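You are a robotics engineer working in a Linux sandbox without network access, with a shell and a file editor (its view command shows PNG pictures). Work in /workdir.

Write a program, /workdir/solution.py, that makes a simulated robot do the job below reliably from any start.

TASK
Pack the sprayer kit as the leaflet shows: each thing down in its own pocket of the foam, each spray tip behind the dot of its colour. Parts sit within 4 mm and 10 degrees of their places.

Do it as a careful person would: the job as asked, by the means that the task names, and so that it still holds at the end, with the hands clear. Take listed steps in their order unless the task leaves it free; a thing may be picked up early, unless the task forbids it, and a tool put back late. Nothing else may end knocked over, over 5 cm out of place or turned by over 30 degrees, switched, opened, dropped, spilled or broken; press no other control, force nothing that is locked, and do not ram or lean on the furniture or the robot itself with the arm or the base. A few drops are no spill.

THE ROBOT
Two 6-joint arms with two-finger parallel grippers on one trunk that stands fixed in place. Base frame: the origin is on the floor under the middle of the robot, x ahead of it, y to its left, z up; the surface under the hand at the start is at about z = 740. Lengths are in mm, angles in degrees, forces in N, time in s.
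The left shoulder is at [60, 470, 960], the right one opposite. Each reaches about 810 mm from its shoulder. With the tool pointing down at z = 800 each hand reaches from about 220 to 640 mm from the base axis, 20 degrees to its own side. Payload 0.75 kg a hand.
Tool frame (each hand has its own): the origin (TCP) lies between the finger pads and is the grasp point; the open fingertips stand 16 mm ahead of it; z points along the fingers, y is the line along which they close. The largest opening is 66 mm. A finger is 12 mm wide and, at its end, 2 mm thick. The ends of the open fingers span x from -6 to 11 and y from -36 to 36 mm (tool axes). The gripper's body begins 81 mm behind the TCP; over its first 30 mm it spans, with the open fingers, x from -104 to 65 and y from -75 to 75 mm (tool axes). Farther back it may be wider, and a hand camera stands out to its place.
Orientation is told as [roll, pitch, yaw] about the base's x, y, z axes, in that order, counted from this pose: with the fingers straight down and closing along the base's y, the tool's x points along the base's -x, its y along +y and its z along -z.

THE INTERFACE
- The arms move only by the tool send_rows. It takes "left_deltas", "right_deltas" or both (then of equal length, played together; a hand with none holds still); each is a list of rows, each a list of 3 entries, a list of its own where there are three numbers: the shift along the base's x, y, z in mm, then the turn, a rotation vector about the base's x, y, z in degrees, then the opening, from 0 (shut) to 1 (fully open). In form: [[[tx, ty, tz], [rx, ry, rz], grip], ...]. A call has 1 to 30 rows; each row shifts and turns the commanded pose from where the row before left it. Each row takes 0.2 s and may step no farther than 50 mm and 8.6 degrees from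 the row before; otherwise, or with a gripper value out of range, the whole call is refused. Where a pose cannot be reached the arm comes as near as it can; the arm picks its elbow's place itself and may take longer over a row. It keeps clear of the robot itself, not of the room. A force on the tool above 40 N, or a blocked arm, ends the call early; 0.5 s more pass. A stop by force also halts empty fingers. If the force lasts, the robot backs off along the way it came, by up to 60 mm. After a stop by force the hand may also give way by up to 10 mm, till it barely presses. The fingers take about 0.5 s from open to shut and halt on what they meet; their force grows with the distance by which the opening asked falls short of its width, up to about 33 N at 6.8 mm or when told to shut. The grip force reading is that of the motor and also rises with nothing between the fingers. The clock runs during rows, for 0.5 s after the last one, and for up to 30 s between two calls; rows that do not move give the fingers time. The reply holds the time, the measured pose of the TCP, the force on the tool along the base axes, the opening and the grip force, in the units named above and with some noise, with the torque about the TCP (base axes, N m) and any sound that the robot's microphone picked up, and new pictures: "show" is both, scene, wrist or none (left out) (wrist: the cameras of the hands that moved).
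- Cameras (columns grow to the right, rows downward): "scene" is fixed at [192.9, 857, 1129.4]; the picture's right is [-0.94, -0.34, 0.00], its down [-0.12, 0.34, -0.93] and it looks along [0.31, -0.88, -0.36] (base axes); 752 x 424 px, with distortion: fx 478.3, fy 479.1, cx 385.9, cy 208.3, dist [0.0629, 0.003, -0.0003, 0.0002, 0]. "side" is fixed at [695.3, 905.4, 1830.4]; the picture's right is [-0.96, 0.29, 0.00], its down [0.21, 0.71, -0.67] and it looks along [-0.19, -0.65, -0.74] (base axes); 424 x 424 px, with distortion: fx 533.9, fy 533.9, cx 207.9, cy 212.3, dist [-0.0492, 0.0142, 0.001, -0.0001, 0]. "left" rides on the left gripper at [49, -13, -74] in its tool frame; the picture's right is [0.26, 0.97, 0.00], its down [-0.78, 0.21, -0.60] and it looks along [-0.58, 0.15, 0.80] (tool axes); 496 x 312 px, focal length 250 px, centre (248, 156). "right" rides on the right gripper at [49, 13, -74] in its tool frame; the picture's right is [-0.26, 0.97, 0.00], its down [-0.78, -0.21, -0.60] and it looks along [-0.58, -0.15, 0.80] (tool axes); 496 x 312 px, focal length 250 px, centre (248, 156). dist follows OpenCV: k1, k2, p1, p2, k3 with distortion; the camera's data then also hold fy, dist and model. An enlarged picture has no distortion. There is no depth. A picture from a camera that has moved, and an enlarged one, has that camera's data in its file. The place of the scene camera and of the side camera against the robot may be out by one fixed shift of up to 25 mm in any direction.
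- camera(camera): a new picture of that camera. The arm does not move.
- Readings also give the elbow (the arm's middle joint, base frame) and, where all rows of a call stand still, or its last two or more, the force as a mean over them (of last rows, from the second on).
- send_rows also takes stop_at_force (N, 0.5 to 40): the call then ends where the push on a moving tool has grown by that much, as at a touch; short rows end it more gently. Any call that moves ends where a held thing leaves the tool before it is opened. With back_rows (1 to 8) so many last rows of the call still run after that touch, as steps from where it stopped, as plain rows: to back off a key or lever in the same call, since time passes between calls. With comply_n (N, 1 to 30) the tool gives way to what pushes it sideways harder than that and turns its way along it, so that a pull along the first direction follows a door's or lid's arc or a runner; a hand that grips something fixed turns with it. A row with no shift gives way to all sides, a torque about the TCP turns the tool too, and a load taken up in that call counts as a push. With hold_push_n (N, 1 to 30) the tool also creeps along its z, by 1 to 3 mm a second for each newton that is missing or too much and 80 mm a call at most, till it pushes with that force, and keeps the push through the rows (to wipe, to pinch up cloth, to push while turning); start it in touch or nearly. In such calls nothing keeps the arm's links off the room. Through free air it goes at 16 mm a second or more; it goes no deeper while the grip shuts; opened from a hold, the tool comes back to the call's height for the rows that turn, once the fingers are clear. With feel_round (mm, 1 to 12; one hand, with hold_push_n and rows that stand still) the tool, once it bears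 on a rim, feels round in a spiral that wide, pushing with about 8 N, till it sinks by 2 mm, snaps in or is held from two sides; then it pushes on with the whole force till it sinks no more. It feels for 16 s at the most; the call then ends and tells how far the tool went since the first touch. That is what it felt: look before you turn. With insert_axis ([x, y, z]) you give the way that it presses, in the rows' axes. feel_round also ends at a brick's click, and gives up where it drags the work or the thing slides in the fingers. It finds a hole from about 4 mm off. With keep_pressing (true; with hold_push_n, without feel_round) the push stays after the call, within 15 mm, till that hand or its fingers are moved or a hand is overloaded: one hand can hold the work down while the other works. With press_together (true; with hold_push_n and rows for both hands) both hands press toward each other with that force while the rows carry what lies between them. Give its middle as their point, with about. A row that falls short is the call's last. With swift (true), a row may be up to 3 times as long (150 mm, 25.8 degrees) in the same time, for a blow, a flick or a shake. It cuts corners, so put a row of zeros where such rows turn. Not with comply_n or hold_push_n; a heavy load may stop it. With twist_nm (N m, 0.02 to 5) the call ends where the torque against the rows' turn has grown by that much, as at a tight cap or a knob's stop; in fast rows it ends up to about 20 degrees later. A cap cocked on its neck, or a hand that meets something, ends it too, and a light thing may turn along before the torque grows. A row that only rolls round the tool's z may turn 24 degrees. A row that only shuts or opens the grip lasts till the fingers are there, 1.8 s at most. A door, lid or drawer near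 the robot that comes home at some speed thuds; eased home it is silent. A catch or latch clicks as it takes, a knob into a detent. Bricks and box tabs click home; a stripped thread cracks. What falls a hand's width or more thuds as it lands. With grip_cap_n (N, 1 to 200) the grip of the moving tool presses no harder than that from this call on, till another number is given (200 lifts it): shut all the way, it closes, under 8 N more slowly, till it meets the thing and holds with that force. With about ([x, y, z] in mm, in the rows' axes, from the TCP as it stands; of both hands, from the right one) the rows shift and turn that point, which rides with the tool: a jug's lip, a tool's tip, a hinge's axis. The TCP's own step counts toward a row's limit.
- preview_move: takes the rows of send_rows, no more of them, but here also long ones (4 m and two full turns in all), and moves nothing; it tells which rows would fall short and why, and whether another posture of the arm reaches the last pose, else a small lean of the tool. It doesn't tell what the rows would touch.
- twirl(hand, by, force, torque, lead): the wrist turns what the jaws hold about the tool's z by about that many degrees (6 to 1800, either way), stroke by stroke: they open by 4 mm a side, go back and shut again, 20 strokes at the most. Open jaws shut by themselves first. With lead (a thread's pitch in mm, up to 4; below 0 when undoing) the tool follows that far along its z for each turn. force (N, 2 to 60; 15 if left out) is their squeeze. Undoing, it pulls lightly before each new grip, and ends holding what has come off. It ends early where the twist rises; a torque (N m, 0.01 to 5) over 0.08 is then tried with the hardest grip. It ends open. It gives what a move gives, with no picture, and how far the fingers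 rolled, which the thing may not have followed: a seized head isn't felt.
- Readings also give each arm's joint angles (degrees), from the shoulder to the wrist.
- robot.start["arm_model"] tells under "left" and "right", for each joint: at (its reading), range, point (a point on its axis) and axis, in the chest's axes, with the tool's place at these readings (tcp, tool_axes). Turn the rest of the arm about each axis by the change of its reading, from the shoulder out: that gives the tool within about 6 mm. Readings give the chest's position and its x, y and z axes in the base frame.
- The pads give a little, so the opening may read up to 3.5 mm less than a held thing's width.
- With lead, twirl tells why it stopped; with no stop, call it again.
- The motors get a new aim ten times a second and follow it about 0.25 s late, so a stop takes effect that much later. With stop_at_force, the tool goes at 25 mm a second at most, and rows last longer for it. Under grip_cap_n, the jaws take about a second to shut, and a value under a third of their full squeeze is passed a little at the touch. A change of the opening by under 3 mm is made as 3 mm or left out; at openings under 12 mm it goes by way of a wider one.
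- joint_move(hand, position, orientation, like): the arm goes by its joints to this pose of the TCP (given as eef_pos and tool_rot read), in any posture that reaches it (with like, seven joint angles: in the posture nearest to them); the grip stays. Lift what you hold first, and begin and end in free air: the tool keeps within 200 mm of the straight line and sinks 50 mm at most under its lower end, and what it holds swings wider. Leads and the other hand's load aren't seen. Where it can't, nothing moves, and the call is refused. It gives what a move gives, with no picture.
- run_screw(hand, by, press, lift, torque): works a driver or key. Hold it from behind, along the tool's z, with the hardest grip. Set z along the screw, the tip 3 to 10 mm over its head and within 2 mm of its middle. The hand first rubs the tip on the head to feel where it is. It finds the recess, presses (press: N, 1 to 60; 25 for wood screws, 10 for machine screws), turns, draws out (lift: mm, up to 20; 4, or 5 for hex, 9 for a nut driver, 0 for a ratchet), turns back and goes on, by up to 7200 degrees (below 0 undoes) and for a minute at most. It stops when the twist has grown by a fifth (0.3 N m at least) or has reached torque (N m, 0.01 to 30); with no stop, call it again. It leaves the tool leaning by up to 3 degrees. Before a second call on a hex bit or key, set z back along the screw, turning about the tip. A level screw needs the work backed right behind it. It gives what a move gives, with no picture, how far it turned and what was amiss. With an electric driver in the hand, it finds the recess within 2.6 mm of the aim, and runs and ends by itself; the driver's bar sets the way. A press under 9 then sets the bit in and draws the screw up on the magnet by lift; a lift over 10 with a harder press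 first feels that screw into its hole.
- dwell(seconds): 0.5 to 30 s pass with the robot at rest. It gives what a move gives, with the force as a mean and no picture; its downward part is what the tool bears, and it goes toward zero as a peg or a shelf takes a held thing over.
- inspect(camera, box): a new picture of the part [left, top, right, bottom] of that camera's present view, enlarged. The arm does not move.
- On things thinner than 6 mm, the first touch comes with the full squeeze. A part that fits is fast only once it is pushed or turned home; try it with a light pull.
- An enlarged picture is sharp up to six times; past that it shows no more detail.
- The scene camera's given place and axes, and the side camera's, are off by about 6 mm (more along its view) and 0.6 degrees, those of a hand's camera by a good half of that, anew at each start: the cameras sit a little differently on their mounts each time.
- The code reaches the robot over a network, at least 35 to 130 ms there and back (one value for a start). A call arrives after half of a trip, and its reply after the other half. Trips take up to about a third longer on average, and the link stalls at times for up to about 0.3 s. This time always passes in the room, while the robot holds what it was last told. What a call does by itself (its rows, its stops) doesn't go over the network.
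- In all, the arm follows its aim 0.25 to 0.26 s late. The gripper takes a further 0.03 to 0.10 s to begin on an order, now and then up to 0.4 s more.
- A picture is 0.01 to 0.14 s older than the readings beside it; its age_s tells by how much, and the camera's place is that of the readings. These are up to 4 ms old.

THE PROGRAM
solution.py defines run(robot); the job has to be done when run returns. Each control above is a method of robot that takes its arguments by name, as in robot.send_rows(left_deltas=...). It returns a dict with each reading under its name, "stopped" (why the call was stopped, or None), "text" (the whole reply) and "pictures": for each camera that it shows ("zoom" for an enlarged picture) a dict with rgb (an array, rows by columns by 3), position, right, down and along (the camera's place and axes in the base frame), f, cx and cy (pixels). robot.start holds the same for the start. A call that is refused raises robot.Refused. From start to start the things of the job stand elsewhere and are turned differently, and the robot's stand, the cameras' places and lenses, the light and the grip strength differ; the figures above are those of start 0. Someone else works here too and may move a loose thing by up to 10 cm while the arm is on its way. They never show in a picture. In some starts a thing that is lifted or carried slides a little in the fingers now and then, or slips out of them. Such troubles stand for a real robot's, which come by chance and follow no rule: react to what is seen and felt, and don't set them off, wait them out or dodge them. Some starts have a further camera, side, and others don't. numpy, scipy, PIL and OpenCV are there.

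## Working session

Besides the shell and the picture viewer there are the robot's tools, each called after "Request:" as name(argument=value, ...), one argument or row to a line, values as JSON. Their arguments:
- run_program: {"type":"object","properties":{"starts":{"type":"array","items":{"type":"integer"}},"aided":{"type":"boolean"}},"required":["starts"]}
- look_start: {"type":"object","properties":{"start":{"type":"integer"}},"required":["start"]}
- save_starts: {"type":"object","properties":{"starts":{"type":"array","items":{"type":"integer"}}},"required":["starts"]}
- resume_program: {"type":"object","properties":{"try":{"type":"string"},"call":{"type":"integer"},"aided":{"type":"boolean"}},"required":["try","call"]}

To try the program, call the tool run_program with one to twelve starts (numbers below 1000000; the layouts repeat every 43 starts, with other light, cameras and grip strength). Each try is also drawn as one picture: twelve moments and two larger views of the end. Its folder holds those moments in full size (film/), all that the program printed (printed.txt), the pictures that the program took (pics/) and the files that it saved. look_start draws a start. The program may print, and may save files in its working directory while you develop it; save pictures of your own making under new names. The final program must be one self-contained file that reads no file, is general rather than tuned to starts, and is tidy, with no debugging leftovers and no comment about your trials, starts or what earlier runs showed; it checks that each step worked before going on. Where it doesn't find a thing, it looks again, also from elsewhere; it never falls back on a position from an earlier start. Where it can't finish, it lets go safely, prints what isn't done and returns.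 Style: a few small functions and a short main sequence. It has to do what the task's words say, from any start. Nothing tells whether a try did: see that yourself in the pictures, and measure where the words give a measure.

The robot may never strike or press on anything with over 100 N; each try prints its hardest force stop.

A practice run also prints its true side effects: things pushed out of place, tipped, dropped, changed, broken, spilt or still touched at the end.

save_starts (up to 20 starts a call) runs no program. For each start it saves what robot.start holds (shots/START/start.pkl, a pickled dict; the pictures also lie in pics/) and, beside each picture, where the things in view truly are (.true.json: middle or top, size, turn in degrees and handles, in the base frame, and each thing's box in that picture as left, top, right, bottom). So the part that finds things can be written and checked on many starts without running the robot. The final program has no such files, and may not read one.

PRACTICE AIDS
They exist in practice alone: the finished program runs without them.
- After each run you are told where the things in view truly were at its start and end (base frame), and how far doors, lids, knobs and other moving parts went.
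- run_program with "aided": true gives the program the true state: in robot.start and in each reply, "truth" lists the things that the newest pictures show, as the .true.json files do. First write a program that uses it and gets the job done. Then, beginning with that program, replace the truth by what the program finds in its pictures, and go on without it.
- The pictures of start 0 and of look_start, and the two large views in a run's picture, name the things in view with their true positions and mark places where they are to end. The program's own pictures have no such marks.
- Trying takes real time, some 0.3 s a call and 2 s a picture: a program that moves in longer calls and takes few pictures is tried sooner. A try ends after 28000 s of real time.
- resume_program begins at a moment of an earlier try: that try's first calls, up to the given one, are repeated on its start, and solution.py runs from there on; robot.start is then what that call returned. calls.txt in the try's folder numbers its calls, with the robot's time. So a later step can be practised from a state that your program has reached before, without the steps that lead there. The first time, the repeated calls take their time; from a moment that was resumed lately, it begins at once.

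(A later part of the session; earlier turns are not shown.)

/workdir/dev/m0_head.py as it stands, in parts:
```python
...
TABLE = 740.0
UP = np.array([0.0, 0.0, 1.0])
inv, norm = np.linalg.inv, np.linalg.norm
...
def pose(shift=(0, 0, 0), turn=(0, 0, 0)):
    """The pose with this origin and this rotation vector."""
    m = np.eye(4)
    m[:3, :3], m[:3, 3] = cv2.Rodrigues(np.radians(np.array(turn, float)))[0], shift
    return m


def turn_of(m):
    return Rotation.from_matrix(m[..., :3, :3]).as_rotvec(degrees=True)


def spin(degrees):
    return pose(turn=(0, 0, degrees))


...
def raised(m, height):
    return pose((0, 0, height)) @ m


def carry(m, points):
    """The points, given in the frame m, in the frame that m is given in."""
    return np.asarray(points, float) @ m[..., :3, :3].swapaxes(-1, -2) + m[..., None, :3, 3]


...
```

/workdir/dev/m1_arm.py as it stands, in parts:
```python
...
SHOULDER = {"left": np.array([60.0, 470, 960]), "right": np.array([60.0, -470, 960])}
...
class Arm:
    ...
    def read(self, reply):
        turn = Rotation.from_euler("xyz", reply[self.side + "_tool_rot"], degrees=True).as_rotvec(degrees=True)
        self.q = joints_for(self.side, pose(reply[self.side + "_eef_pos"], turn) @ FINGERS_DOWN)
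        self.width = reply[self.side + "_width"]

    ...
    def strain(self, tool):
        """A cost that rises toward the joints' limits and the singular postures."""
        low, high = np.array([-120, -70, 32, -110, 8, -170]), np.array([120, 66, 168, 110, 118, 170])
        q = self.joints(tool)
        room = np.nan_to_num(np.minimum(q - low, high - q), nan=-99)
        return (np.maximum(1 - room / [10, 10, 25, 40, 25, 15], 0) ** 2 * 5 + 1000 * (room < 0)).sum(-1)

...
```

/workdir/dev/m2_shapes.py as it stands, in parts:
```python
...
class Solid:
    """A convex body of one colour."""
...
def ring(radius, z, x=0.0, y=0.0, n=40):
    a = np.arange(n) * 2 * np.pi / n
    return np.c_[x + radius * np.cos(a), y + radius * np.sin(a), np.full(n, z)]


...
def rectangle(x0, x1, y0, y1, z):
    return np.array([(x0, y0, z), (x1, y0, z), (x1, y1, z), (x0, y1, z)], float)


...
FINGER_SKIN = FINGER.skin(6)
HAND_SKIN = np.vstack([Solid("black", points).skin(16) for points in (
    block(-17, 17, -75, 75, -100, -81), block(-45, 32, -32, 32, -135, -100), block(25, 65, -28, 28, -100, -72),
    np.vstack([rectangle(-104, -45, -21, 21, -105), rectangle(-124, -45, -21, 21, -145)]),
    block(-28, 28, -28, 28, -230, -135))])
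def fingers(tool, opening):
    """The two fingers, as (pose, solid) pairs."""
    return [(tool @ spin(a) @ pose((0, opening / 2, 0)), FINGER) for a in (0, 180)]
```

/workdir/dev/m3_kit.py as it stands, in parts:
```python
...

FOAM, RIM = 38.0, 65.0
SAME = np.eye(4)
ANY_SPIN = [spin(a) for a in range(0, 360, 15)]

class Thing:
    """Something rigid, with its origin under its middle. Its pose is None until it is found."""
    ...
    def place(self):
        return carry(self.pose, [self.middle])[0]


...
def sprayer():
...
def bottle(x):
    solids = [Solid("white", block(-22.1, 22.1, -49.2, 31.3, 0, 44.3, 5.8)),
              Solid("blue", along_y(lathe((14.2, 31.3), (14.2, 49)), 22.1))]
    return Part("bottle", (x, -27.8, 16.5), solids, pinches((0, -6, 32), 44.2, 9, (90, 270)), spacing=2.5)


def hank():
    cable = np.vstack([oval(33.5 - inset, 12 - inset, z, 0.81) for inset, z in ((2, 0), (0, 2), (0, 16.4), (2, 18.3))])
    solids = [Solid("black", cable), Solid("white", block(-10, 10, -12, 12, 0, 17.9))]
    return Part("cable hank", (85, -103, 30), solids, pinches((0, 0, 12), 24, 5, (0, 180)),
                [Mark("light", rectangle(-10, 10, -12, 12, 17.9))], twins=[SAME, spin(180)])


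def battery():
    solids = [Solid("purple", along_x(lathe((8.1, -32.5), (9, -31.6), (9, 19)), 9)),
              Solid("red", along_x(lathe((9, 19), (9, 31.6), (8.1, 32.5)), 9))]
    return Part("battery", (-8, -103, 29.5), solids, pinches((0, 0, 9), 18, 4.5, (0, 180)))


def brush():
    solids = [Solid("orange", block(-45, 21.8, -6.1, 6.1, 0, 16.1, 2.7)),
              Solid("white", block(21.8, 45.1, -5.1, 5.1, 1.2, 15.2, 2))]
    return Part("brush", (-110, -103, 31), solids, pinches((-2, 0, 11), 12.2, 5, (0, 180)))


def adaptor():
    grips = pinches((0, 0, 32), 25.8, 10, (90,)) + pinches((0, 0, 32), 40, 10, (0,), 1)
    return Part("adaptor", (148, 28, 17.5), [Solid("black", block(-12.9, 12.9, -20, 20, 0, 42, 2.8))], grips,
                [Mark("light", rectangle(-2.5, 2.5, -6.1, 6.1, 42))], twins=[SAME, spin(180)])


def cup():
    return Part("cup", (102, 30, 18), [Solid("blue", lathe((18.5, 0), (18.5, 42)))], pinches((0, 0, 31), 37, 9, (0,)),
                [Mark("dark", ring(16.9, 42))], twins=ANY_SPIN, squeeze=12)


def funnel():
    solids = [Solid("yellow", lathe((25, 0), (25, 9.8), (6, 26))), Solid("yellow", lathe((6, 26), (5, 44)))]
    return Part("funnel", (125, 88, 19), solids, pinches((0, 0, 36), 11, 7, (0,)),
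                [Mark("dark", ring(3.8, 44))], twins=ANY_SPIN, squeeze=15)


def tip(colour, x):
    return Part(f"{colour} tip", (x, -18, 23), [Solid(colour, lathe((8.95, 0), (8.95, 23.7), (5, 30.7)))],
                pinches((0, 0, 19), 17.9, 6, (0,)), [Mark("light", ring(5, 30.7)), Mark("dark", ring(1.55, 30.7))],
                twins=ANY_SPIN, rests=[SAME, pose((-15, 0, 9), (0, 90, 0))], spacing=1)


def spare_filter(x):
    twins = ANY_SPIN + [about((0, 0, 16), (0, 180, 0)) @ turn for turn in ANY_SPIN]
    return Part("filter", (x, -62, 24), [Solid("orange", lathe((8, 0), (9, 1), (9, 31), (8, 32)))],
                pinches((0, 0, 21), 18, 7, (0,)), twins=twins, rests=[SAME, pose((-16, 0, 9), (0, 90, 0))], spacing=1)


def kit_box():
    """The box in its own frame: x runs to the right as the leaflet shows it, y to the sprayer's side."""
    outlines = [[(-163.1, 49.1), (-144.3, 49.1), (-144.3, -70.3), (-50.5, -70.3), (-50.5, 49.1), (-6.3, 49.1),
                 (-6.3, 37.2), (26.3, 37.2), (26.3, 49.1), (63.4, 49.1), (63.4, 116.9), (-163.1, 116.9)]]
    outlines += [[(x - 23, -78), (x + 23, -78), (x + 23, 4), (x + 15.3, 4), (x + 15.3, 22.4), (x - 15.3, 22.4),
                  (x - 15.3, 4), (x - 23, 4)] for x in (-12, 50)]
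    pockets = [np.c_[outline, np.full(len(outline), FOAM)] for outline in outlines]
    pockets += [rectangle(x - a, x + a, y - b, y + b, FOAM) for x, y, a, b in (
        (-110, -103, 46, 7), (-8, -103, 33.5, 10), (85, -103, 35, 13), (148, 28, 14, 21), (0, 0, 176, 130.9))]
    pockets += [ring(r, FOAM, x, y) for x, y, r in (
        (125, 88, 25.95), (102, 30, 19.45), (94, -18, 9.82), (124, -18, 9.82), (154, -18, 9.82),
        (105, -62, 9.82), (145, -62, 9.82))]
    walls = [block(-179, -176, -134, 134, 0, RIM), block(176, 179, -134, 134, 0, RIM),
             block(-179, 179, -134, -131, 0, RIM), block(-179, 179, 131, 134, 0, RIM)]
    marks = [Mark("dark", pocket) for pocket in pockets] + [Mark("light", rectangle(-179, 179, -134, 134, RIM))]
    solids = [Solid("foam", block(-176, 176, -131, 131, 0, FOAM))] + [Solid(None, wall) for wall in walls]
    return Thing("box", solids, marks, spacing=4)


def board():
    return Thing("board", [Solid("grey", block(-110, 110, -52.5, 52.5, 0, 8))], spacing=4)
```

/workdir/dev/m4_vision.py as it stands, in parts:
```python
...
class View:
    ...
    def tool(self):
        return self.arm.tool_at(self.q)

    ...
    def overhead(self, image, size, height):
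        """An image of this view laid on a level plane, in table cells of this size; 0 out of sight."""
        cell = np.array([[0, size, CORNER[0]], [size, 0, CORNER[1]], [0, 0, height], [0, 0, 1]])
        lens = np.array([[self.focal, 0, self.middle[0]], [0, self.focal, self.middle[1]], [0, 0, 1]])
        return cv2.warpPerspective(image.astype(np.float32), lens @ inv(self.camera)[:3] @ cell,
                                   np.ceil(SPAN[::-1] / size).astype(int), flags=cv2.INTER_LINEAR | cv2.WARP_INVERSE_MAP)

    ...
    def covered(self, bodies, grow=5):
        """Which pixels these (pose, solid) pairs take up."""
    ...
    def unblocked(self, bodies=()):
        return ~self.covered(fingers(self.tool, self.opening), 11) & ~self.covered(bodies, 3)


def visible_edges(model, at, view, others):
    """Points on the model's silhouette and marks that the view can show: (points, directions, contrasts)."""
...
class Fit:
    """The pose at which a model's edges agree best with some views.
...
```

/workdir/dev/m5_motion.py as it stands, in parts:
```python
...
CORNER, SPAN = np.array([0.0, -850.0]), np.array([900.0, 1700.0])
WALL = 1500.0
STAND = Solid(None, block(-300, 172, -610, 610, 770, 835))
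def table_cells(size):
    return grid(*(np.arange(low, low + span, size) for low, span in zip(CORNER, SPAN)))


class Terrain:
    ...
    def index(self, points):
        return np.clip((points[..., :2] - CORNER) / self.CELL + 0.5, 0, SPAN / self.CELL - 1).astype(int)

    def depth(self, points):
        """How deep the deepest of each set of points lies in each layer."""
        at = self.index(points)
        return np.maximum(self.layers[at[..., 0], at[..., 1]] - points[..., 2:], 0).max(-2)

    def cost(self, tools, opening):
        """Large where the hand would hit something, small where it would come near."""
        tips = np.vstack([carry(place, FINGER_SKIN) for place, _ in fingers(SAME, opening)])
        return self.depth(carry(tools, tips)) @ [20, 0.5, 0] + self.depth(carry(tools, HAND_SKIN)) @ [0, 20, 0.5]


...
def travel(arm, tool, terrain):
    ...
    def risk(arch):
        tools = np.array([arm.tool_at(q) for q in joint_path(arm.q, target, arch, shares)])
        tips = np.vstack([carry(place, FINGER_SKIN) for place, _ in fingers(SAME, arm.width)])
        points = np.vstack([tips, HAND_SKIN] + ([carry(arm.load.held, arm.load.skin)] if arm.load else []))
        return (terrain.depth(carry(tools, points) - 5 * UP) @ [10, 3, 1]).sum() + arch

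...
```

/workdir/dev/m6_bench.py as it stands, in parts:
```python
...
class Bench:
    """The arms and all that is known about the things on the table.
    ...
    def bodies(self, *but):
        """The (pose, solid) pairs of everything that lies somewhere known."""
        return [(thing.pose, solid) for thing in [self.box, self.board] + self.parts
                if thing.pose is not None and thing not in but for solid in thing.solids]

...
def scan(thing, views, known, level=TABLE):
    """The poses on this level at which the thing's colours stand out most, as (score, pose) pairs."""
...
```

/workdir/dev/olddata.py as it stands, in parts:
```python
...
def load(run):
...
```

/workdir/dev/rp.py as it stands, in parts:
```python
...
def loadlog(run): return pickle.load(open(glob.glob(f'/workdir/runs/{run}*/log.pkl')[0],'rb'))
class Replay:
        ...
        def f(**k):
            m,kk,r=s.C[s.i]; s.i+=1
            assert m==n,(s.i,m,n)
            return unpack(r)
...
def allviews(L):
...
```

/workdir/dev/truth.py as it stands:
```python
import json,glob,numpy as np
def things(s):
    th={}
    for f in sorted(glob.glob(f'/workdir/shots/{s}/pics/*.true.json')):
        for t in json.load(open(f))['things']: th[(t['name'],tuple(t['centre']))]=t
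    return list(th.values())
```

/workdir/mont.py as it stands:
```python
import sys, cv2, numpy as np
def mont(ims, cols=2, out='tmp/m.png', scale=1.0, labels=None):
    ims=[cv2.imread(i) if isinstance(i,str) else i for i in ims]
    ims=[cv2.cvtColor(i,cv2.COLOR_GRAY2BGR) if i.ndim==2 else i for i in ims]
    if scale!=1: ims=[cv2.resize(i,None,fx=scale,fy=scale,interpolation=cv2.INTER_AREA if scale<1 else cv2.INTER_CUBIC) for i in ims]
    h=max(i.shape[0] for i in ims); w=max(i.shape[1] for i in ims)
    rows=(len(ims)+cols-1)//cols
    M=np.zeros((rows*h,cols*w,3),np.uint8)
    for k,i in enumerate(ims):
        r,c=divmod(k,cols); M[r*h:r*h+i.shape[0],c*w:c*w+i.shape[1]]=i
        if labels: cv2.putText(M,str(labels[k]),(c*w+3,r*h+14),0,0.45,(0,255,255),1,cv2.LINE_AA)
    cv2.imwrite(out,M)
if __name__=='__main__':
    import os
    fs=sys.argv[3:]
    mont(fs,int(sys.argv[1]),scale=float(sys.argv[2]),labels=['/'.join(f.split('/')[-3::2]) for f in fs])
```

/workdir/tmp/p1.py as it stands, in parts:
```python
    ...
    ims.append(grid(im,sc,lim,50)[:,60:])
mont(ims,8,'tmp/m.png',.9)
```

```bash
cd /workdir && cat > dev/m7_find.py <<'E'


# ---------------------------------------------------------------- finding the parts

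def level_at(bench, point):
    """The height of what a part lies on here."""
    for thing, top in ((bench.board, 8), (bench.box, FOAM)):
        if thing.pose is not None and (abs(carry(inv(thing.pose), [point])[0]) < thing.points.max(0))[:2].all():
            return TABLE + top
    return TABLE


def overlap(thing, at, views, others):
    """How well the thing's outline and the patch of its colours cover each other, from 0 to 1."""
    both = either = 0
    for view in views:
        inside, clear = view.covered([(at, solid) for solid in thing.solids], 1), view.unblocked(others)
        near = cv2.distanceTransform((~inside).astype(np.uint8), cv2.DIST_L2, 3) < 0.4 * np.sqrt(inside.sum())
        painted = np.any([view.painted(solid.colour) for solid in thing.solids], 0) & near
        both, either = both + (inside & painted & clear).sum(), either + ((inside | painted) & clear).sum()
    return both / max(either, 30)


def find(bench, thing, views):
    """Give the thing the best pose that these views offer; tells whether that is good enough."""
    known, others, found = bench.bodies(thing, bench.board) + [(SAME, STAND)], bench.bodies(thing), []
    for _, rough in scan(thing, views, known):
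        rough = raised(rough, level_at(bench, rough[:3, 3]) - TABLE)
        nearest = sorted(views, key=lambda view: -len(visible_edges(thing, rough, view, others)[0])
                         / norm((view.camera - rough)[:3, 3]))[:4]
        fit = Fit(thing, rough, nearest, (10, 10, 0.1, 0.1, 0.1, 10), (10, 6, 4, 3), others)
        found.append((fit.quality, overlap(thing, fit.pose, nearest, known), fit.pose))
    return found


def read_dots(bench, views):
    """The tips' colours in the order of the dots, from left to right."""
    def share(colour, x):
        dot = [(bench.box.pose, Solid(None, np.vstack([ring(3, z, x, DOTS_Y) for z in (FOAM, FOAM + 0.1)])))]
        return sum((view.painted(colour) & view.covered(dot, 1) & view.unblocked()).sum() for view in views)

    shares = {(colour, x): share(colour, x) for colour in TIP_COLOURS for x in TIPS_X}
    print(shares)
    return max(itertools.permutations(TIP_COLOURS), key=lambda order: sum(shares[pair] for pair in zip(order, TIPS_X)))
E
python3 - <<'E'
p='/workdir/dev/m3_kit.py'; s=open(p).read()
s=s.replace('''FOAM, RIM = 38.0, 65.0
''','''FOAM, RIM = 38.0, 65.0
TIP_COLOURS, TIPS_X, DOTS_Y = ("red", "green", "grey"), (94, 124, 154), -36.5
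''')
open(p,'w').write(s)
E
cat > tmp/f1.py <<'E'
exec(open('/workdir/dev/rp.py').read())
from truth import things
for s in map(int,sys.argv[1:]):
    L=loadlog(f'020_start{s}'); b,V=allviews(L); sv=[v for v in V if v.tag[0]=='survey']
    T=things(s); t0=time.process_time()
    print(read_dots(b,[v for v in V if v.tag[0]=='study']))
    b.parts=[sprayer(),bottle(-12),bottle(50),brush(),battery(),hank(),funnel(),cup(),adaptor(),spare_filter(105),spare_filter(145),tip('red',94),tip('green',124),tip('grey',154)]
    print('start',s)
    for p in [b.board]+b.parts:
        F=find(b,p,sv); F.sort(key=lambda f:-f[0]*f[1]); p.pose=F[0][2]
        key=p.name.split()[-1]
        tt=min([t for t in T if key in t['name']],key=lambda t:norm(np.array(t['centre'][:2])-p.place[:2]))
        print('%-11s'%p.name,'err',(p.place-tt['centre']).round(1),'tilt',tt['tilt'],'%.0f'%np.degrees(np.arccos(p.pose[2,2].clip(-1,1))),' | '.join('%.2f %.2f'%f[:2] for f in F[:4]))
    print('cpu',time.process_time()-t0)
E
python3 tmp/f1.py 8 15 > tmp/o1.txt & python3 tmp/f1.py 2 7 > tmp/o2.txt; wait; cat tmp/o1.txt tmp/o2.txt
```

```text
{('red', 94): np.int64(394), ('red', 124): np.int64(0), ('red', 154): np.int64(0), ('green', 94): np.int64(0), ('green', 124): np.int64(245), ('green', 154): np.int64(0), ('grey', 94): np.int64(0), ('grey', 124): np.int64(0), ('grey', 154): np.int64(352)}
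('red', 'green', 'grey')
start 8
board       err [-1.3 -4.3 -2. ] tilt 0 0 0.98 0.94 | 0.60 0.56 | 0.07 0.77
sprayer     err [ 7.6 -6.   0.3] tilt 3 3 0.90 0.78 | 0.16 0.51 | 0.08 0.59
bottle      err [ 5.7 -5.6  0.2] tilt 0 0 0.99 0.84 | 0.94 0.86 | 0.33 0.48
bottle      err [ 5.5 -4.1  0.2] tilt 0 0 0.94 0.89 | 0.20 0.26 | 0.16 0.26
brush       err [ 9.3 -3.6  0.1] tilt 0 0 0.91 0.80 | 0.33 0.31 | 0.35 0.26
battery     err [-4.  -4.7  0. ] tilt 0 0 0.97 0.82 | 0.30 0.23 | 0.25 0.21
cable hank  err [ 7.6 -4.9  0.1] tilt 0 0 0.89 0.84 | 0.29 0.43 | 0.27 0.39
funnel      err [-3.6 -7.9  0. ] tilt 0 0 0.93 0.92 | 0.16 0.40 | 0.15 0.31
cup         err [-0.1 -8.2  0. ] tilt 0 0 0.96 0.85 | 0.18 0.41 | 0.18 0.39
adaptor     err [-2.6 -5.5 -0. ] tilt 0 0 0.94 0.72 | 0.49 0.46 | 0.26 0.41
filter      err [-4. -5.  0.] tilt 0 0 0.91 0.72 | 0.91 0.72 | 0.87 0.56 | 0.75 0.63
filter      err [-1.3 -2.8  0. ] tilt 90 90 0.87 0.56 | 0.75 0.63 | 0.75 0.63 | 0.73 0.55
red tip     err [-0.8 -5.9  0.4] tilt 0 0 0.94 0.75 | 0.93 0.73 | 0.93 0.73 | 0.37 0.51
green tip   err [-1.5 -7.5  0.4] tilt 0 0 0.92 0.57 | 0.93 0.57 | 0.76 0.53 | 0.60 0.39
grey tip    err [ 0.  -5.9  0.4] tilt 0 0 0.82 0.75 | 0.43 0.59 | 0.35 0.52 | 0.29 0.53
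cpu 27.626217495
{('red', 94): np.int64(318), ('red', 124): np.int64(0), ('red', 154): np.int64(0), ('green', 94): np.int64(0), ('green', 124): np.int64(161), ('green', 154): np.int64(0), ('grey', 94): np.int64(0), ('grey', 124): np.int64(0), ('grey', 154): np.int64(251)}
('red', 'green', 'grey')
start 15
board       err [ 4.2  3.1 -2. ] tilt 0 0 0.91 0.92 | 0.55 0.61 | 0.53 0.54
sprayer     err [5.3 2.8 0.2] tilt 3 3 0.94 0.77 | 0.12 0.51 | 0.11 0.51
bottle      err [4.6 2.6 0.2] tilt 0 0 1.00 0.93 | 1.00 0.86 | 0.19 0.40
bottle      err [4.6 2.8 0.2] tilt 0 0 1.00 0.86 | 0.22 0.35 | 0.19 0.40
brush       err [4.  3.2 0.1] tilt 0 0 0.89 0.81 | 0.38 0.31 | 0.34 0.31
battery     err [3.7 2.5 0. ] tilt 0 0 0.93 0.83 | 0.37 0.17 | 0.27 0.22
cable hank  err [4.7 1.7 0.2] tilt 0 0 0.80 0.85 | 0.30 0.44 | 0.25 0.38
funnel      err [4.7 1.9 0. ] tilt 0 0 0.87 0.90 | 0.19 0.42 | 0.11 0.28
cup         err [4.8 2.5 0. ] tilt 0 0 0.82 0.78 | 0.21 0.38 | 0.13 0.54
adaptor     err [ 4.4  2.4 -0. ] tilt 0 0 0.96 0.82 | 0.31 0.58 | 0.29 0.45
filter      err [4.4 2.4 0. ] tilt 0 0 0.91 0.76 | 0.88 0.76 | 0.90 0.59 | 0.66 0.66
filter      err [4.2 2.9 0. ] tilt 90 90 0.90 0.59 | 0.66 0.66 | 0.71 0.52 | 0.57 0.45
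red tip     err [3.6 2.8 0.4] tilt 0 0 0.91 0.73 | 0.91 0.73 | 0.91 0.72 | 0.59 0.54
green tip   err [3.7 2.3 0.4] tilt 0 0 0.95 0.65 | 0.94 0.64 | 0.94 0.65 | 0.69 0.47
grey tip    err [4.4 2.3 0.4] tilt 0 0 0.87 0.80 | 0.48 0.54 | 0.44 0.48 | 0.52 0.30
cpu 27.517558296
{('red', 94): np.int64(315), ('red', 124): np.int64(0), ('red', 154): np.int64(0), ('green', 94): np.int64(0), ('green', 124): np.int64(139), ('green', 154): np.int64(0), ('grey', 94): np.int64(0), ('grey', 124): np.int64(0), ('grey', 154): np.int64(218)}
('red', 'green', 'grey')
start 2
board       err [ 1.4 -0.1 -2. ] tilt 0 0 0.96 0.91 | 0.41 0.69 | 0.42 0.46
sprayer     err [-2.5  1.3  0.2] tilt 3 3 0.93 0.88 | 0.16 0.60 | 0.12 0.50
bottle      err [-2.3 -0.7  0.2] tilt 0 0 0.97 0.85 | 0.95 0.87 | 0.06 0.42
bottle      err [-1.8  0.8  0.2] tilt 0 0 0.95 0.91 | 0.38 0.44 | 0.06 0.42
brush       err [-3.4 -0.2  0.1] tilt 0 0 0.95 0.83 | 0.36 0.37 | 0.16 0.18
battery     err [2.6 0.  0. ] tilt 0 0 0.93 0.83 | 0.28 0.21 | 0.25 0.21
cable hank  err [-3.2  0.4  0.2] tilt 0 0 0.96 0.87 | 0.40 0.58 | 0.30 0.35
funnel      err [1.2 1.4 0. ] tilt 0 0 0.93 0.92 | 0.14 0.36 | 0.43 0.06
cup         err [ 1.7 -0.5  0. ] tilt 0 0 0.84 0.87 | 0.83 0.88 | 0.26 0.52
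adaptor     err [-0.5  1.8  0. ] tilt 0 0 0.94 0.81 | 0.52 0.40 | 0.34 0.34
filter      err [1.7 1.4 0. ] tilt 0 0 0.96 0.78 | 0.95 0.78 | 0.94 0.64 | 0.60 0.53
filter      err [1.8 1.2 0. ] tilt 0 0 0.94 0.64 | 0.94 0.64 | 0.41 0.38 | 0.36 0.41
red tip     err [1.1 1.3 0.4] tilt 0 0 0.92 0.75 | 0.91 0.72 | 0.53 0.41 | 0.45 0.43
green tip   err [1.6 0.7 0.4] tilt 0 0 0.92 0.64 | 0.92 0.64 | 0.92 0.64 | 0.50 0.51
grey tip    err [0.9 1.5 0.4] tilt 0 0 0.85 0.78 | 0.47 0.48 | 0.46 0.49 | 0.41 0.51
cpu 28.00488623
{('red', 94): np.int64(405), ('red', 124): np.int64(0), ('red', 154): np.int64(0), ('green', 94): np.int64(0), ('green', 124): np.int64(197), ('green', 154): np.int64(0), ('grey', 94): np.int64(0), ('grey', 124): np.int64(0), ('grey', 154): np.int64(363)}
('red', 'green', 'grey')
start 7
board       err [ 5.1  3.8 -1.9] tilt 0 0 0.83 0.94 | 0.62 0.68 | 0.42 0.52
sprayer     err [1.9 4.5 0.2] tilt 3 3 0.90 0.79 | 0.11 0.55 | 0.10 0.49
bottle      err [1.4 3.8 0.2] tilt 0 0 0.96 0.84 | 0.94 0.84 | 0.09 0.50
bottle      err [1.9 3.2 0.2] tilt 0 0 0.94 0.88 | 0.22 0.35 | 0.09 0.50
brush       err [-0.1  4.1  0.1] tilt 0 0 0.88 0.78 | 0.19 0.21 | 0.17 0.23
battery     err [5.4 3.2 0. ] tilt 0 0 0.93 0.84 | 0.32 0.21 | 0.27 0.19
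cable hank  err [0.4 3.4 0.1] tilt 0 0 0.89 0.82 | 0.23 0.42 | 0.19 0.40
funnel      err [5.6 4.6 0. ] tilt 0 0 0.89 0.93 | 0.18 0.28 | 0.14 0.28
cup         err [6.7 5.4 0. ] tilt 0 0 0.75 0.77 | 0.14 0.54 | 0.12 0.52
adaptor     err [5.  5.4 0. ] tilt 0 0 0.83 0.74 | 0.23 0.51 | 0.16 0.27
filter      err [5.5 5.7 0. ] tilt 0 0 0.88 0.61 | 0.88 0.60 | 0.90 0.45 | 0.50 0.35
filter      err [5.3 4.4 0. ] tilt 0 0 0.90 0.45 | 0.92 0.43 | 0.45 0.27 | 0.38 0.25
red tip     err [4.4 5.  0.4] tilt 0 0 0.92 0.69 | 0.90 0.67 | 0.51 0.49 | 0.44 0.41
green tip   err [5.1 4.3 0.4] tilt 0 0 0.92 0.68 | 0.92 0.60 | 0.92 0.56 | 0.61 0.46
grey tip    err [4.6 4.5 0.4] tilt 0 0 0.77 0.77 | 0.45 0.51 | 0.35 0.52 | 0.61 0.28
cpu 27.558118988
```

```bash
cd /workdir && python3 - <<'E'
p='/workdir/dev/m7_find.py'; s=open(p).read()
s=s.replace('''        found.append((fit.quality, overlap(thing, fit.pose, nearest, known), fit.pose))
    return found
''','''        found.append((fit.quality ** 2 * overlap(thing, fit.pose, nearest, known), fit.pose))
    merit, best = max(found, key=lambda pair: pair[0])
    thing.pose = best if merit > 0.22 else None
    return thing.pose is not None
''').replace("    print(shares)\n","")
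open(p,'w').write(s)
E
cat > dev/m8_plan.py <<'E'


# ---------------------------------------------------------------- planning a carry

LIFT = 85.0
GRASP_ROOM, RELEASE_ROOM = 14.0, 6.0


class Carry:
    """The best way for an arm to take a part from one pose to another.

    start and goal are those poses, turned in the ways that leave the part the same so as to suit the grip."""

    def __init__(self, arm, part, start, goal, terrain, bound=1e9):
        grips = np.array([grip.tool for grip in part.grips])[:, None]
        ends = [at @ part.twins @ grips for at in (start, raised(goal, 4))]
        costs = [arm.strain(tools) + arm.strain(raised(tools, LIFT)) / 2 for tools in ends]
        self.arm, self.cost = arm, bound
        for i in np.argsort(costs[0].min(1) + costs[1].min(1)):
            grip, (first, last) = part.grips[i], (cost[i] for cost in costs)
            if grip.cost + first.min() + last.min() < self.cost:
                for cost, tools, room in zip((first, last), ends, (GRASP_ROOM, RELEASE_ROOM)):
                    cost[cost < 1000] += terrain.cost(tools[i][cost < 1000], grip.width + room)
                if grip.cost + first.min() + last.min() < self.cost:
                    self.grip, self.cost = grip, grip.cost + first.min() + last.min()
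                    self.start, self.goal = start @ part.twins[first.argmin()], goal @ part.twins[last.argmin()]


def best_carry(bench, part, start, goal, terrain, bound):
    return min((Carry(arm, part, start, goal, terrain, bound) for arm in bench.arms), key=lambda way: way.cost)


def free_spots(bench, part, terrain, count):
    """Poses in which the part could lie on the bare table, clear of everything else."""
    cells = table_cells(10)[bench.bare]
    for _ in range(20 * count):
        rest = part.rests[bench.dice.integers(len(part.rests))]
        at = pose((*bench.dice.choice(cells), TABLE)) @ spin(bench.dice.uniform(0, 360)) @ rest
        under = carry(at, part.skin) * [1, 1, 0]
        on_table = bench.bare[tuple(((under[:, :2] - CORNER) / 10).round().astype(int).clip(0, [89, 169]).T)].all()
        if on_table and terrain.depth(under + (TABLE + 11) * UP).max() <= 0:
            yield at
            count -= 1
            if not count:
                return


def plan(bench, part):
    """The next carry of this part: to its seat or, if that is awkward, to a better place on the table."""
    seat, terrain = bench.box.pose @ part.seat, bench.terrain(part)
    best = best_carry(bench, part, part.pose, seat, terrain, 1000)
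    total = best.cost
    if total > 60:
        for spot in free_spots(bench, part, terrain, 150):
            first = best_carry(bench, part, part.pose, spot, terrain, total - 30)
            if first.cost < total - 30:
                rest = best_carry(bench, part, spot, seat, terrain, 900).cost
                if first.cost + rest + 30 < total:
                    best, total = first, first.cost + rest + 30
    return best, total
E
cat > tmp/p2.py <<'E'
exec(open('/workdir/dev/rp.py').read())
from truth import things
def setup(s):
    T=things(s); st=pickle.load(open(f'/workdir/shots/{s}/start.pkl','rb'))
    class R: start=st
    b=Bench(R); b.dice=np.random.default_rng(0)
    b.parts=[sprayer(),bottle(-12),bottle(50),hank(),battery(),brush(),adaptor(),cup(),funnel(),tip('grey',154),tip('green',124),tip('red',94),spare_filter(105),spare_filter(145)]
    for p in [b.box,b.board]+b.parts:
        key=p.name.split()[-1]; t=[t for t in T if key in t['name']][0]; T.remove(t)
        r=spin(t['yaw'])@(p.rests[-1] if t['tilt']>1 else SAME)
        c=carry(r,[p.middle])[0]; p.pose=pose((t['centre'][0]-c[0],t['centre'][1]-c[1],TABLE+(8 if t['foot_top_z'][0]>745 else 0)))@r
    c=table_cells(10); xb=b.box.pose[0,3]
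    x0=b.board.pose[0,3]-115
    b.clutter=np.where((c[...,1]>b.board.pose[1,3]-290)&(c[...,0]<x0+480),TABLE,WALL)
    b.bare=(b.clutter==TABLE)&(c[...,0]>x0)&(c[...,1]<500)
    return b
if __name__=='__main__':
  for s in map(int,sys.argv[1:]):
    b=setup(s); t0=time.process_time(); out=[]
    for p in b.parts:
        o=p.name.split()[-1][:5]+':'
        for k in range(3):
            c,tot=plan(b,p)
            if c.cost>=1000: o+='FAIL'; p.pose=b.box.pose@p.seat; break
            pitch=np.degrees(np.arccos(-c.grip.tool[2,2]))
            o+='%s%.0f/%.0f '%(c.arm.side[0],c.cost,pitch); p.pose=c.goal
            if norm((p.pose-b.box.pose@p.seat)[:2,3])<40 : break
        out.append(o)
    print(s,' '.join(out),'cpu %.0f'%(time.process_time()-t0),flush=True)
E
(python3 tmp/p2.py 0 1 2 3 4 5 6 7 8 9 > tmp/o1.txt 2>&1 & python3 tmp/p2.py 10 11 12 13 14 15 16 17 18 19 > tmp/o2.txt 2>&1; wait; cat tmp/o1.txt tmp/o2.txt)
```

```text
0 spray:l22/40  bottl:l1/15 r11/20  bottl:l1/15 r0/10  hank:l0/5 r2/10  batte:r195/0  brush:l0/5  adapt:r1/10  cup:r1/15  funne:r1/20  tip:r0/0  tip:r0/0  tip:r0/5  filte:r0/0  filte:r0/5  cpu 4
1 spray:l2/0  bottl:l0/0  bottl:l2/20  hank:l4/10  batte:FAIL brush:l0/0  adapt:r1/0  cup:r0/5  funne:r0/10  tip:r0/0  tip:r0/0  tip:r0/0  filte:r0/5  filte:r0/0  cpu 2
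2 spray:l27/30  bottl:l0/0 l0/0 r10/35  bottl:r2/25  hank:l0/5 r5/20  batte:r0/0  brush:l0/0  adapt:r4/15  cup:r0/10  funne:r0/0  tip:r0/0  tip:r0/0  tip:r0/0  filte:r0/0  filte:r0/5  cpu 3
3 spray:l5/20  bottl:l11/35  bottl:l0/0 l0/0 r85/25  hank:l26/35  batte:r6/30  brush:l0/10  adapt:r1/0  cup:r0/0  funne:r0/0  tip:r0/0  tip:r0/0  tip:r0/0  filte:r58/50  filte:r0/0  cpu 4
4 spray:l5/10  bottl:l0/5 l6/40  bottl:l0/0 r12/35  hank:l0/0 r253/30  batte:r0/0  brush:l0/0 l653/35 r5/25  adapt:r0/0 r0/0 r0/0  cup:r7/40  funne:r6/35 l3/35  tip:r13/40  tip:r5/40  tip:r80/35  filte:r2/30  filte:r4/35  cpu 11
5 spray:l15/40  bottl:l0/10 r0/5  bottl:l0/0 r0/0  hank:l0/0 r1/0  batte:r0/5  brush:l0/0  adapt:r1/0  cup:r0/0  funne:r0/10  tip:r0/0  tip:r0/0  tip:r0/0  filte:r0/0  filte:r0/0  cpu 3
6 spray:l2/10  bottl:l0/10  bottl:l7/30  hank:l4/20  batte:r0/5  brush:l0/10  adapt:r1/0  cup:r0/5  funne:r1/20  tip:r0/0  tip:r0/0  tip:r0/0  filte:r0/0  filte:r7/50  cpu 1
7 spray:l2/15  bottl:l1/15  bottl:l4/35  hank:l5/20  batte:r0/10  brush:l0/0  adapt:r3/25  cup:r0/10  funne:r1/15  tip:r0/0  tip:r0/0  tip:r0/0  filte:r0/0  filte:r0/0  cpu 1
8 spray:l2/15  bottl:l1/15  bottl:l0/0  hank:l3/10  batte:r364/50 r2/25  brush:l10/20 r348/20 r0/0  adapt:r14/45  cup:r3/30  funne:r3/35  tip:r0/0 l0/0  tip:r12/40  tip:r39/30  filte:r9/40  filte:r155/50 r0/0 l2/0  cpu 17
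9 spray:l2/10  bottl:l0/10  bottl:l5/35  hank:l11/15  batte:r0/0  brush:l0/5  adapt:r1/0  cup:r0/5  funne:r0/10  tip:r0/0  tip:r0/0  tip:r0/0  filte:r0/0  filte:r0/0  cpu 1
10 spray:l2/10  bottl:l1/15  bottl:l0/0 l11/40  hank:l6/20  batte:r0/0  brush:l0/5  adapt:r2/20  cup:r0/0  funne:r0/5  tip:r0/0  tip:r0/0  tip:r0/0  filte:r0/0  filte:r0/0  cpu 2
11 spray:l4/20  bottl:l2/15  bottl:l0/0 r1/20  hank:l5/30  batte:r1/15  brush:l0/5  adapt:r1/10  cup:r1/15  funne:r2/25  tip:r0/0  tip:r0/5  tip:r0/10  filte:r0/0  filte:r0/10  cpu 2
12 spray:l2/10  bottl:l1/15  bottl:l0/5 l4/35  hank:l4/20  batte:r0/0  brush:l0/0  adapt:r1/0  cup:r0/0  funne:r0/10  tip:r0/0  tip:r0/0  tip:r0/0  filte:r0/5  filte:r0/0  cpu 2
13 spray:l8/30  bottl:l0/0 l4/35  bottl:l0/0 r16/50  hank:l0/0 r2/10  batte:r2/15  brush:l0/0  adapt:r2/20  cup:r1/20  funne:r2/30  tip:r0/5  tip:r0/10  tip:r2/30  filte:r0/5  filte:r0/0  cpu 3
14 spray:l12/40  bottl:l0/0 l0/0 r335/40  bottl:r13/35  hank:l0/0 r6/25  batte:r4/5  brush:l0/0  adapt:r1/5  cup:r0/0  funne:r0/0  tip:r0/0  tip:r0/0  tip:r0/0  filte:r0/5  filte:r0/0  cpu 4
15 spray:l517/10 l56/50  bottl:l0/0 l17/45  bottl:l3/30  hank:l0/0 l0/0 l0/5  batte:r1/15 r0/0 r0/0  brush:l0/0 l0/0 l0/0  adapt:r1/15 l1/5  cup:r0/0 l0/5  funne:r47/50  tip:r0/10 l1/10  tip:r0/5 l1/10  tip:r0/10 l1/20  filte:r44/50 l2/25  filte:r1/20 l1/20  cpu 16
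16 spray:l2/15 l2/5 l2/0  bottl:l2/25 r3/35  bottl:l0/5 r2/20  hank:l1/20 r1/5  batte:r2/15  brush:l2/30  adapt:r5/25  cup:r4/30  funne:r5/40  tip:r2/25  tip:r1/15  tip:r1/20  filte:r2/25  filte:r0/5  cpu 5
17 spray:l2/0 l12/45  bottl:l0/0 l0/0 l0/10  bottl:l0/0 r4/25  hank:l0/5 r3/5  batte:r4/10  brush:l0/0  adapt:r1/0  cup:r0/0  funne:r0/5  tip:r0/0  tip:r0/0  tip:r0/0  filte:r0/0  filte:r0/0  cpu 6
18 spray:l2/0 l27/40  bottl:l0/0 r1/15  bottl:l0/0 r1/20  hank:l0/5 r4/5  batte:r0/0  brush:l0/5  adapt:r1/0  cup:r0/0  funne:r0/0  tip:r0/0  tip:r0/0  tip:r0/5  filte:r0/0  filte:r1/10  cpu 4
19 spray:l2/15  bottl:l1/15  bottl:l8/30  hank:l7/25  batte:r1/15  brush:l0/5  adapt:r1/10  cup:r1/15  funne:r2/25  tip:r0/0  tip:r0/5  tip:r0/10  filte:r0/0  filte:r0/0  cpu 2
```

```bash
cd /workdir && cat > tmp/b4.py <<'E'
exec(open('/workdir/dev/rp.py').read())
ims=[]
for s in (8,5,15,2,7):
    L=loadlog(f'020_start{s}'); b,V=allviews(L); sv=[v for v in V if v.tag[0]=='survey']
    sums=sum(v.overhead(np.dstack([v.rgb*v.gain*v.unblocked()[...,None],v.unblocked()]),3,TABLE) for v in sv)
    im=(sums[...,:3]/(sums[...,3:]+1e-3)*255*1.3).clip(0,255).astype(np.uint8)[::-1,::-1,::-1].copy()
    for x in range(100,900,100):
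        cv2.line(im,(0,300-x//3),(12,300-x//3),(0,255,255),1); cv2.putText(im,str(x),(14,304-x//3),0,0.35,(0,255,255))
    for y in range(-800,850,200):
        cv2.putText(im,str(y),((850-y)//3-10,295),0,0.35,(0,255,255)); cv2.line(im,((850-y)//3,280),((850-y)//3,286),(0,255,255),1)
    for y in (470,-470): cv2.circle(im,((850-y)//3,280),730//3,(255,0,255),1)
    ims.append(im)
ims.append(0*ims[0])
cv2.imwrite('tmp/m.png',np.vstack([np.hstack(ims[i:i+2]) for i in (0,2,4)]))
E
python3 tmp/b4.py && echo ok
```

```text
ok
```

View /workdir/tmp/m.png

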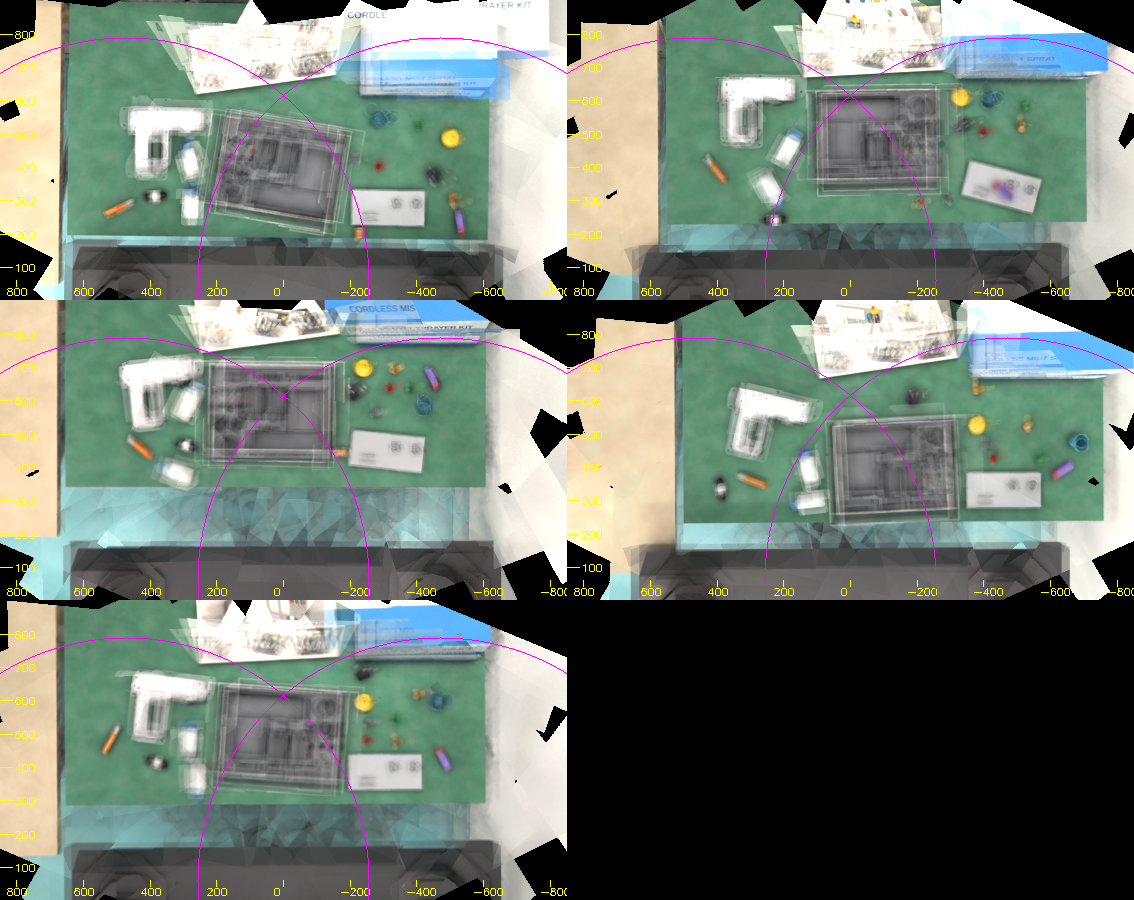

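```bash
cd /workdir && python3 - <<'E'
p='/workdir/dev/m5_motion.py'; s=open(p).read()
s=s.replace('''    def cost(self, tools, opening):
        """Large where the hand would hit something, small where it would come near."""
        tips = np.vstack([carry(place, FINGER_SKIN) for place, _ in fingers(SAME, opening)])
        return self.depth(carry(tools, tips)) @ [20, 0.5, 0] + self.depth(carry(tools, HAND_SKIN)) @ [0, 20, 0.5]
''','''    def cost(self, tools, opening):
        """Large where the hand would hit something, small where it would come near."""
        tips = self.depth(carry(tools, finger_skin(opening)))
        return tips @ [20, 0.5, 0] + self.depth(carry(tools, HAND_SKIN)) @ [20, 2, 0.3]
''').replace('''        tips = np.vstack([carry(place, FINGER_SKIN) for place, _ in fingers(SAME, arm.width)])
        points = np.vstack([tips, HAND_SKIN] +''','''        points = np.vstack([finger_skin(arm.width), HAND_SKIN] +''')
open(p,'w').write(s)
p='/workdir/dev/m2_shapes.py'; s=open(p).read()
s+='''

def finger_skin(opening):
    """Points all over both fingers, in the tool's frame; for one opening or many."""
    one = FINGER_SKIN + np.multiply.outer(opening, [[0, 0.5, 0]])
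    return np.concatenate([one, one * [1, -1, 1]], -2)
'''
open(p,'w').write(s)
p='/workdir/dev/m3_kit.py'; s=open(p).read()
s=s.replace('''    return Thing("box", solids, marks, spacing=4)
''','''    box = Thing("box", solids, marks, spacing=4)
    box.pockets = pockets[:6] + pockets[7:-8] + pockets[-7:]
    box.pockets = [p for p in pockets if np.ptp(p[:, 0]) < 300]
    return box
''')
open(p,'w').write(s)
E
cat > dev/m8_plan.py <<'E'


# ---------------------------------------------------------------- planning a carry

LIFT = 85.0
GRASP_ROOM, RELEASE_ROOM = 12.0, 6.0
HOPELESS = 300.0


class Holds:
    """What it costs to hold a part at a pose, by arm, grip and twin."""

    def __init__(self, bench, part, at):
        self.part, self.at = part, at
        self.tools = at @ part.twins @ np.array([grip.tool for grip in part.grips])[:, None]
        self.costs = np.array([arm.strain(self.tools) + arm.strain(raised(self.tools, LIFT)) / 2
                               + [[grip.cost / 2] for grip in part.grips] for arm in bench.arms])

    def among(self, terrain, room, height=0.0):
        """Add the cost of coming near other things with the fingers this much wider than the part."""
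        i, j = np.nonzero(self.costs.min(0) < HOPELESS)
        widths = np.array([grip.width for grip in self.part.grips])
        self.costs[:, i, j] += terrain.cost(raised(self.tools[i, j], height), widths[i] + room)
        return self

    def to(self, other):
        """The cost of a carry from here to there, by arm and grip."""
        return self.costs.min(2) + other.costs.min(2)


class Carry:
    """The best arm and grip between two Holds; start and goal are their poses, turned to suit the grip."""

    def __init__(self, bench, first, last):
        costs = first.to(last)
        a, g = np.unravel_index(costs.argmin(), costs.shape)
        self.arm, self.grip, self.cost = bench.arms[a], first.part.grips[g], costs[a, g]
        self.start, self.goal = (end.at @ end.part.twins[end.costs[a, g].argmin()] for end in (first, last))


def firm_ground(bench, terrain):
    """Which of the terrain's cells can bear a part: bare table, foam, and the flat tops of things in the box."""
    top = terrain.layers[..., 0]
    firm = cv2.resize(bench.bare.astype(np.uint8), top.shape[::-1], interpolation=cv2.INTER_NEAREST) & (top <= TABLE)
    for outline, value in [(rectangle(-176, 176, -131, 131, 0), 1)] + [(pocket, 0) for pocket in bench.box.pockets]:
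        cv2.fillPoly(firm, [terrain.index(carry(bench.box.pose, outline))[:, ::-1].astype(np.int32)], value)
    for part in bench.parts:
        if part.name == "bottle" and seated(bench, part):
            top_face = carry(part.pose, rectangle(-17, 17, -44, 26, 0))
            cv2.fillPoly(firm, [terrain.index(top_face)[:, ::-1].astype(np.int32)], 1)
    return firm > 0


def resting_places(bench, part, terrain):
    """Random poses in which the part would rest safely, clear of all else; most of them within reach of both arms."""
    firm = firm_ground(bench, terrain)
    cells = table_cells(terrain.CELL)[firm]
    farthest = np.max([norm(cells - shoulder[:2], axis=1) for shoulder in SHOULDER.values()], 0)
    chance = np.where(farthest < 730, 1, 0.03)
    for x, y in bench.dice.choice(cells, 6000, p=chance / chance.sum()):
        at = pose((x, y, 0)) @ spin(bench.dice.uniform(0, 360)) @ part.rests[bench.dice.integers(len(part.rests))]
        under = carry(at, part.skin)
        cell = tuple(terrain.index(under).T)
        level = terrain.layers[cell][:, 0].max()
        borne = under[firm[cell] & (terrain.layers[cell][:, 0] > level - 1), :2].astype(np.float32)
        if len(borne) > 5 and terrain.layers[cell][:, 1].max() < level + 1:
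            margin = cv2.pointPolygonTest(cv2.convexHull(borne), carry(at, [part.middle])[0, :2], True)
            if margin > 0.3 * np.ptp(part.points, axis=0).min():
                yield raised(at, level)


def seated(bench, part):
    """Whether the part is known to lie in its pocket, with room to spare on what the job allows."""
    if part.pose is None:
        return False
    errors = inv(bench.box.pose @ part.seat) @ part.pose @ part.twins
    shifts = norm(carry(errors, [part.middle])[:, 0] - part.middle, axis=1)
    tilts = norm(turn_of(errors) * [1, 1, len(part.twins) < 3], axis=1)
    return bool(((shifts < 3) & (tilts < 7)).any())


def plan(bench, part):
    """The next carry of this part: to its seat or, if that is awkward, to a place from which it is easier."""
    terrain = bench.terrain(part)
    here = Holds(bench, part, part.pose).among(bench.terrain(), GRASP_ROOM)
    seat = Holds(bench, part, bench.box.pose @ part.seat).among(terrain, RELEASE_ROOM, 5)
    best = Carry(bench, here, seat)
    total = best.cost if best.cost < HOPELESS else np.inf

    def by_way_of(stop):
        return here.to(stop).min() + min(stop.to(seat).min(), HOPELESS) + 40

    if total > 45:
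        stops = [Holds(bench, part, at) for at in
                 itertools.islice(resting_places(bench, part, terrain), 1000 // int(len(part.twins) ** 0.6))]
        for stop in sorted(stops, key=by_way_of)[:150]:
            if by_way_of(stop) < total and by_way_of(stop.among(terrain, GRASP_ROOM)) < total:
                best, total = Carry(bench, here, stop), by_way_of(stop)
    return best, total
E
sed -i 's/if c.cost>=1000/if c.cost>=HOPELESS/; s/if norm((p.pose-b.box.pose@p.seat)\[:2,3\])<40 : break/if seated(b,p): break\n            o+="@%.0f "%(p.pose[2,3]-TABLE)/; s/x0=b.board.pose\[0,3\]-115/x0=b.board.pose[0,3]-90/' tmp/p2.py
sed -i 's/        out.append(o)/        p.pose=b.box.pose@p.seat\n        if o.count("\/")!=1 or c.cost>20: out.append(o)/' tmp/p2.py
(python3 tmp/p2.py 0 1 2 3 4 5 6 7 8 9 > tmp/o1.txt 2>&1 & python3 tmp/p2.py 10 11 12 13 14 15 16 17 18 19 > tmp/o2.txt 2>&1; wait; cat tmp/o1.txt tmp/o2.txt)
```

```text
0 spray:l23/40  bottl:l0/0 @0 r2/25  bottl:l0/0 @0 r0/10  hank:l0/0 @0 r1/5  batte:r119/0  cpu 7
1 batte:FAIL cpu 4
2 spray:l27/30  bottl:l1/20 @38 r0/0  hank:l0/5 @0 r2/15  cpu 5
3 bottl:l1/20 @61 r0/0  filte:r42/50  cpu 4
4 bottl:l0/5 @0 l6/40  bottl:l0/0 @0 r6/40  hank:l3/35 @61 r4/20  brush:l0/0 @0 r3/35  adapt:r0/0 @0 r0/0 @0 r0/0 @0  funne:r0/10 @61 l3/35  tip:r60/35  cpu 10
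5 bottl:l0/0 @0 r0/5  bottl:l0/0 @0 r0/0  hank:l0/0 @0 r1/0  cpu 5
6  cpu 2
7  cpu 3
8 batte:r222/50 @61 r2/25  brush:l1/15 @65 r0/0  tip:r0/0 @0 l0/0  filte:r149/50 @61 l0/10  cpu 7
9  cpu 3
10 bottl:l1/15 @61 r0/5  cpu 4
11 bottl:l0/0 @0 r1/20  cpu 4
12 bottl:l1/15 @61 r0/0  cpu 5
13 bottl:l0/0 @0 l4/35  bottl:l0/0 @0 r1/20  hank:l0/0 @0 r0/5  cpu 6
14 bottl:l0/0 @0 r1/15  hank:l0/5 @0 r1/5  cpu 5
15 spray:l16/40 @35 l9/45 @35 r232/50  bottl:l0/0 @0 l15/45  hank:l0/0 @0 l0/0 @0 l0/0 @0  batte:r1/15 @0 r1/15 @0 r0/0 @0  brush:l0/0 @0 l0/0 @0 l0/0 @0  adapt:r1/15 @0 l1/0  cup:r0/5 @0 l0/5  funne:r2/30 @0 l0/0  tip:r0/10 @0 l1/10  tip:r0/5 @0 l0/10  tip:r0/0 @0 l1/15  filte:r38/50 @0 l2/25  filte:r1/20 @0 l1/20  cpu 20
16 spray:l2/15 @-3 l2/10 @-3 l5/15 @62  bottl:l1/15 @0 r3/35  bottl:l0/0 @0 r1/20  hank:l0/10 @0 r1/5  cpu 9
17 spray:l2/0 @62 r2/15  bottl:l0/0 @0 r0/0  bottl:l0/0 @0 r0/0  hank:l0/5 @0 r1/5  cpu 8
18 spray:l2/0 @62 r2/0  bottl:l0/0 @65 r0/0  bottl:l0/0 @0 r0/10  hank:l1/15 @38 r1/5  cpu 7
19  cpu 2
```

```bash
cd /workdir && sed -i 's/rectangle(-176, 176, -131, 131, 0), 1/rectangle(-172, 172, -127, 127, 0), 1/' dev/m8_plan.py && cat > tmp/p3.py <<'E'
import sys; a=sys.argv; sys.argv=['x']; exec(open('/workdir/tmp/p2.py').read())
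ims=[]
for s,name in ((0,'battery'),(1,'battery'),(8,'battery'),(4,'adaptor')):
    b=setup(s); p=[p for p in b.parts if p.name==name][0]
    for q in b.parts[:b.parts.index(p)]: q.pose=b.box.pose@q.seat
    t=b.terrain(); top=t.layers[...,0]
    im=cv2.applyColorMap(((top-TABLE)*3.5).clip(0,255).astype(np.uint8),cv2.COLORMAP_VIRIDIS)[::-1,::-1][80:400,150:800]
    ims.append(im)
    h=Holds(b,p,p.pose); c0=h.costs.min(2).copy(); h.among(t,12)
    print(s,name,p.place,'pick',c0.min(1),h.costs.min((1,2)))
    h=Holds(b,p,b.box.pose@p.seat); c0=h.costs.min(2).copy(); h.among(b.terrain(p),6,5)
    print('   seat',c0.min(1),h.costs.min((1,2)))
cv2.imwrite('tmp/m.png',np.vstack([np.hstack(ims[:2]),np.hstack(ims[2:])]))
E
python3 tmp/p3.py
```

```text
0 battery [ 616. -283.  749.] pick [9283.87    0.17] [9283.9   117.44]
   seat [1.54 0.12] [3.5  0.12]
1 battery [ 242. -516.  749.] pick [9283.87    0.29] [9283.87 1011.39]
   seat [0.   0.04] [0.   0.04]
8 battery [ 239. -523.  749.] pick [9283.87    0.32] [9283.99  218.6 ]
   seat [2.4  0.99] [6.34 0.99]
4 adaptor [ 484. -416.  761.] pick [9283.87    0.  ] [9283.87    0.  ]
   seat [9283.87 9283.87] [9283.87 9283.87]
```

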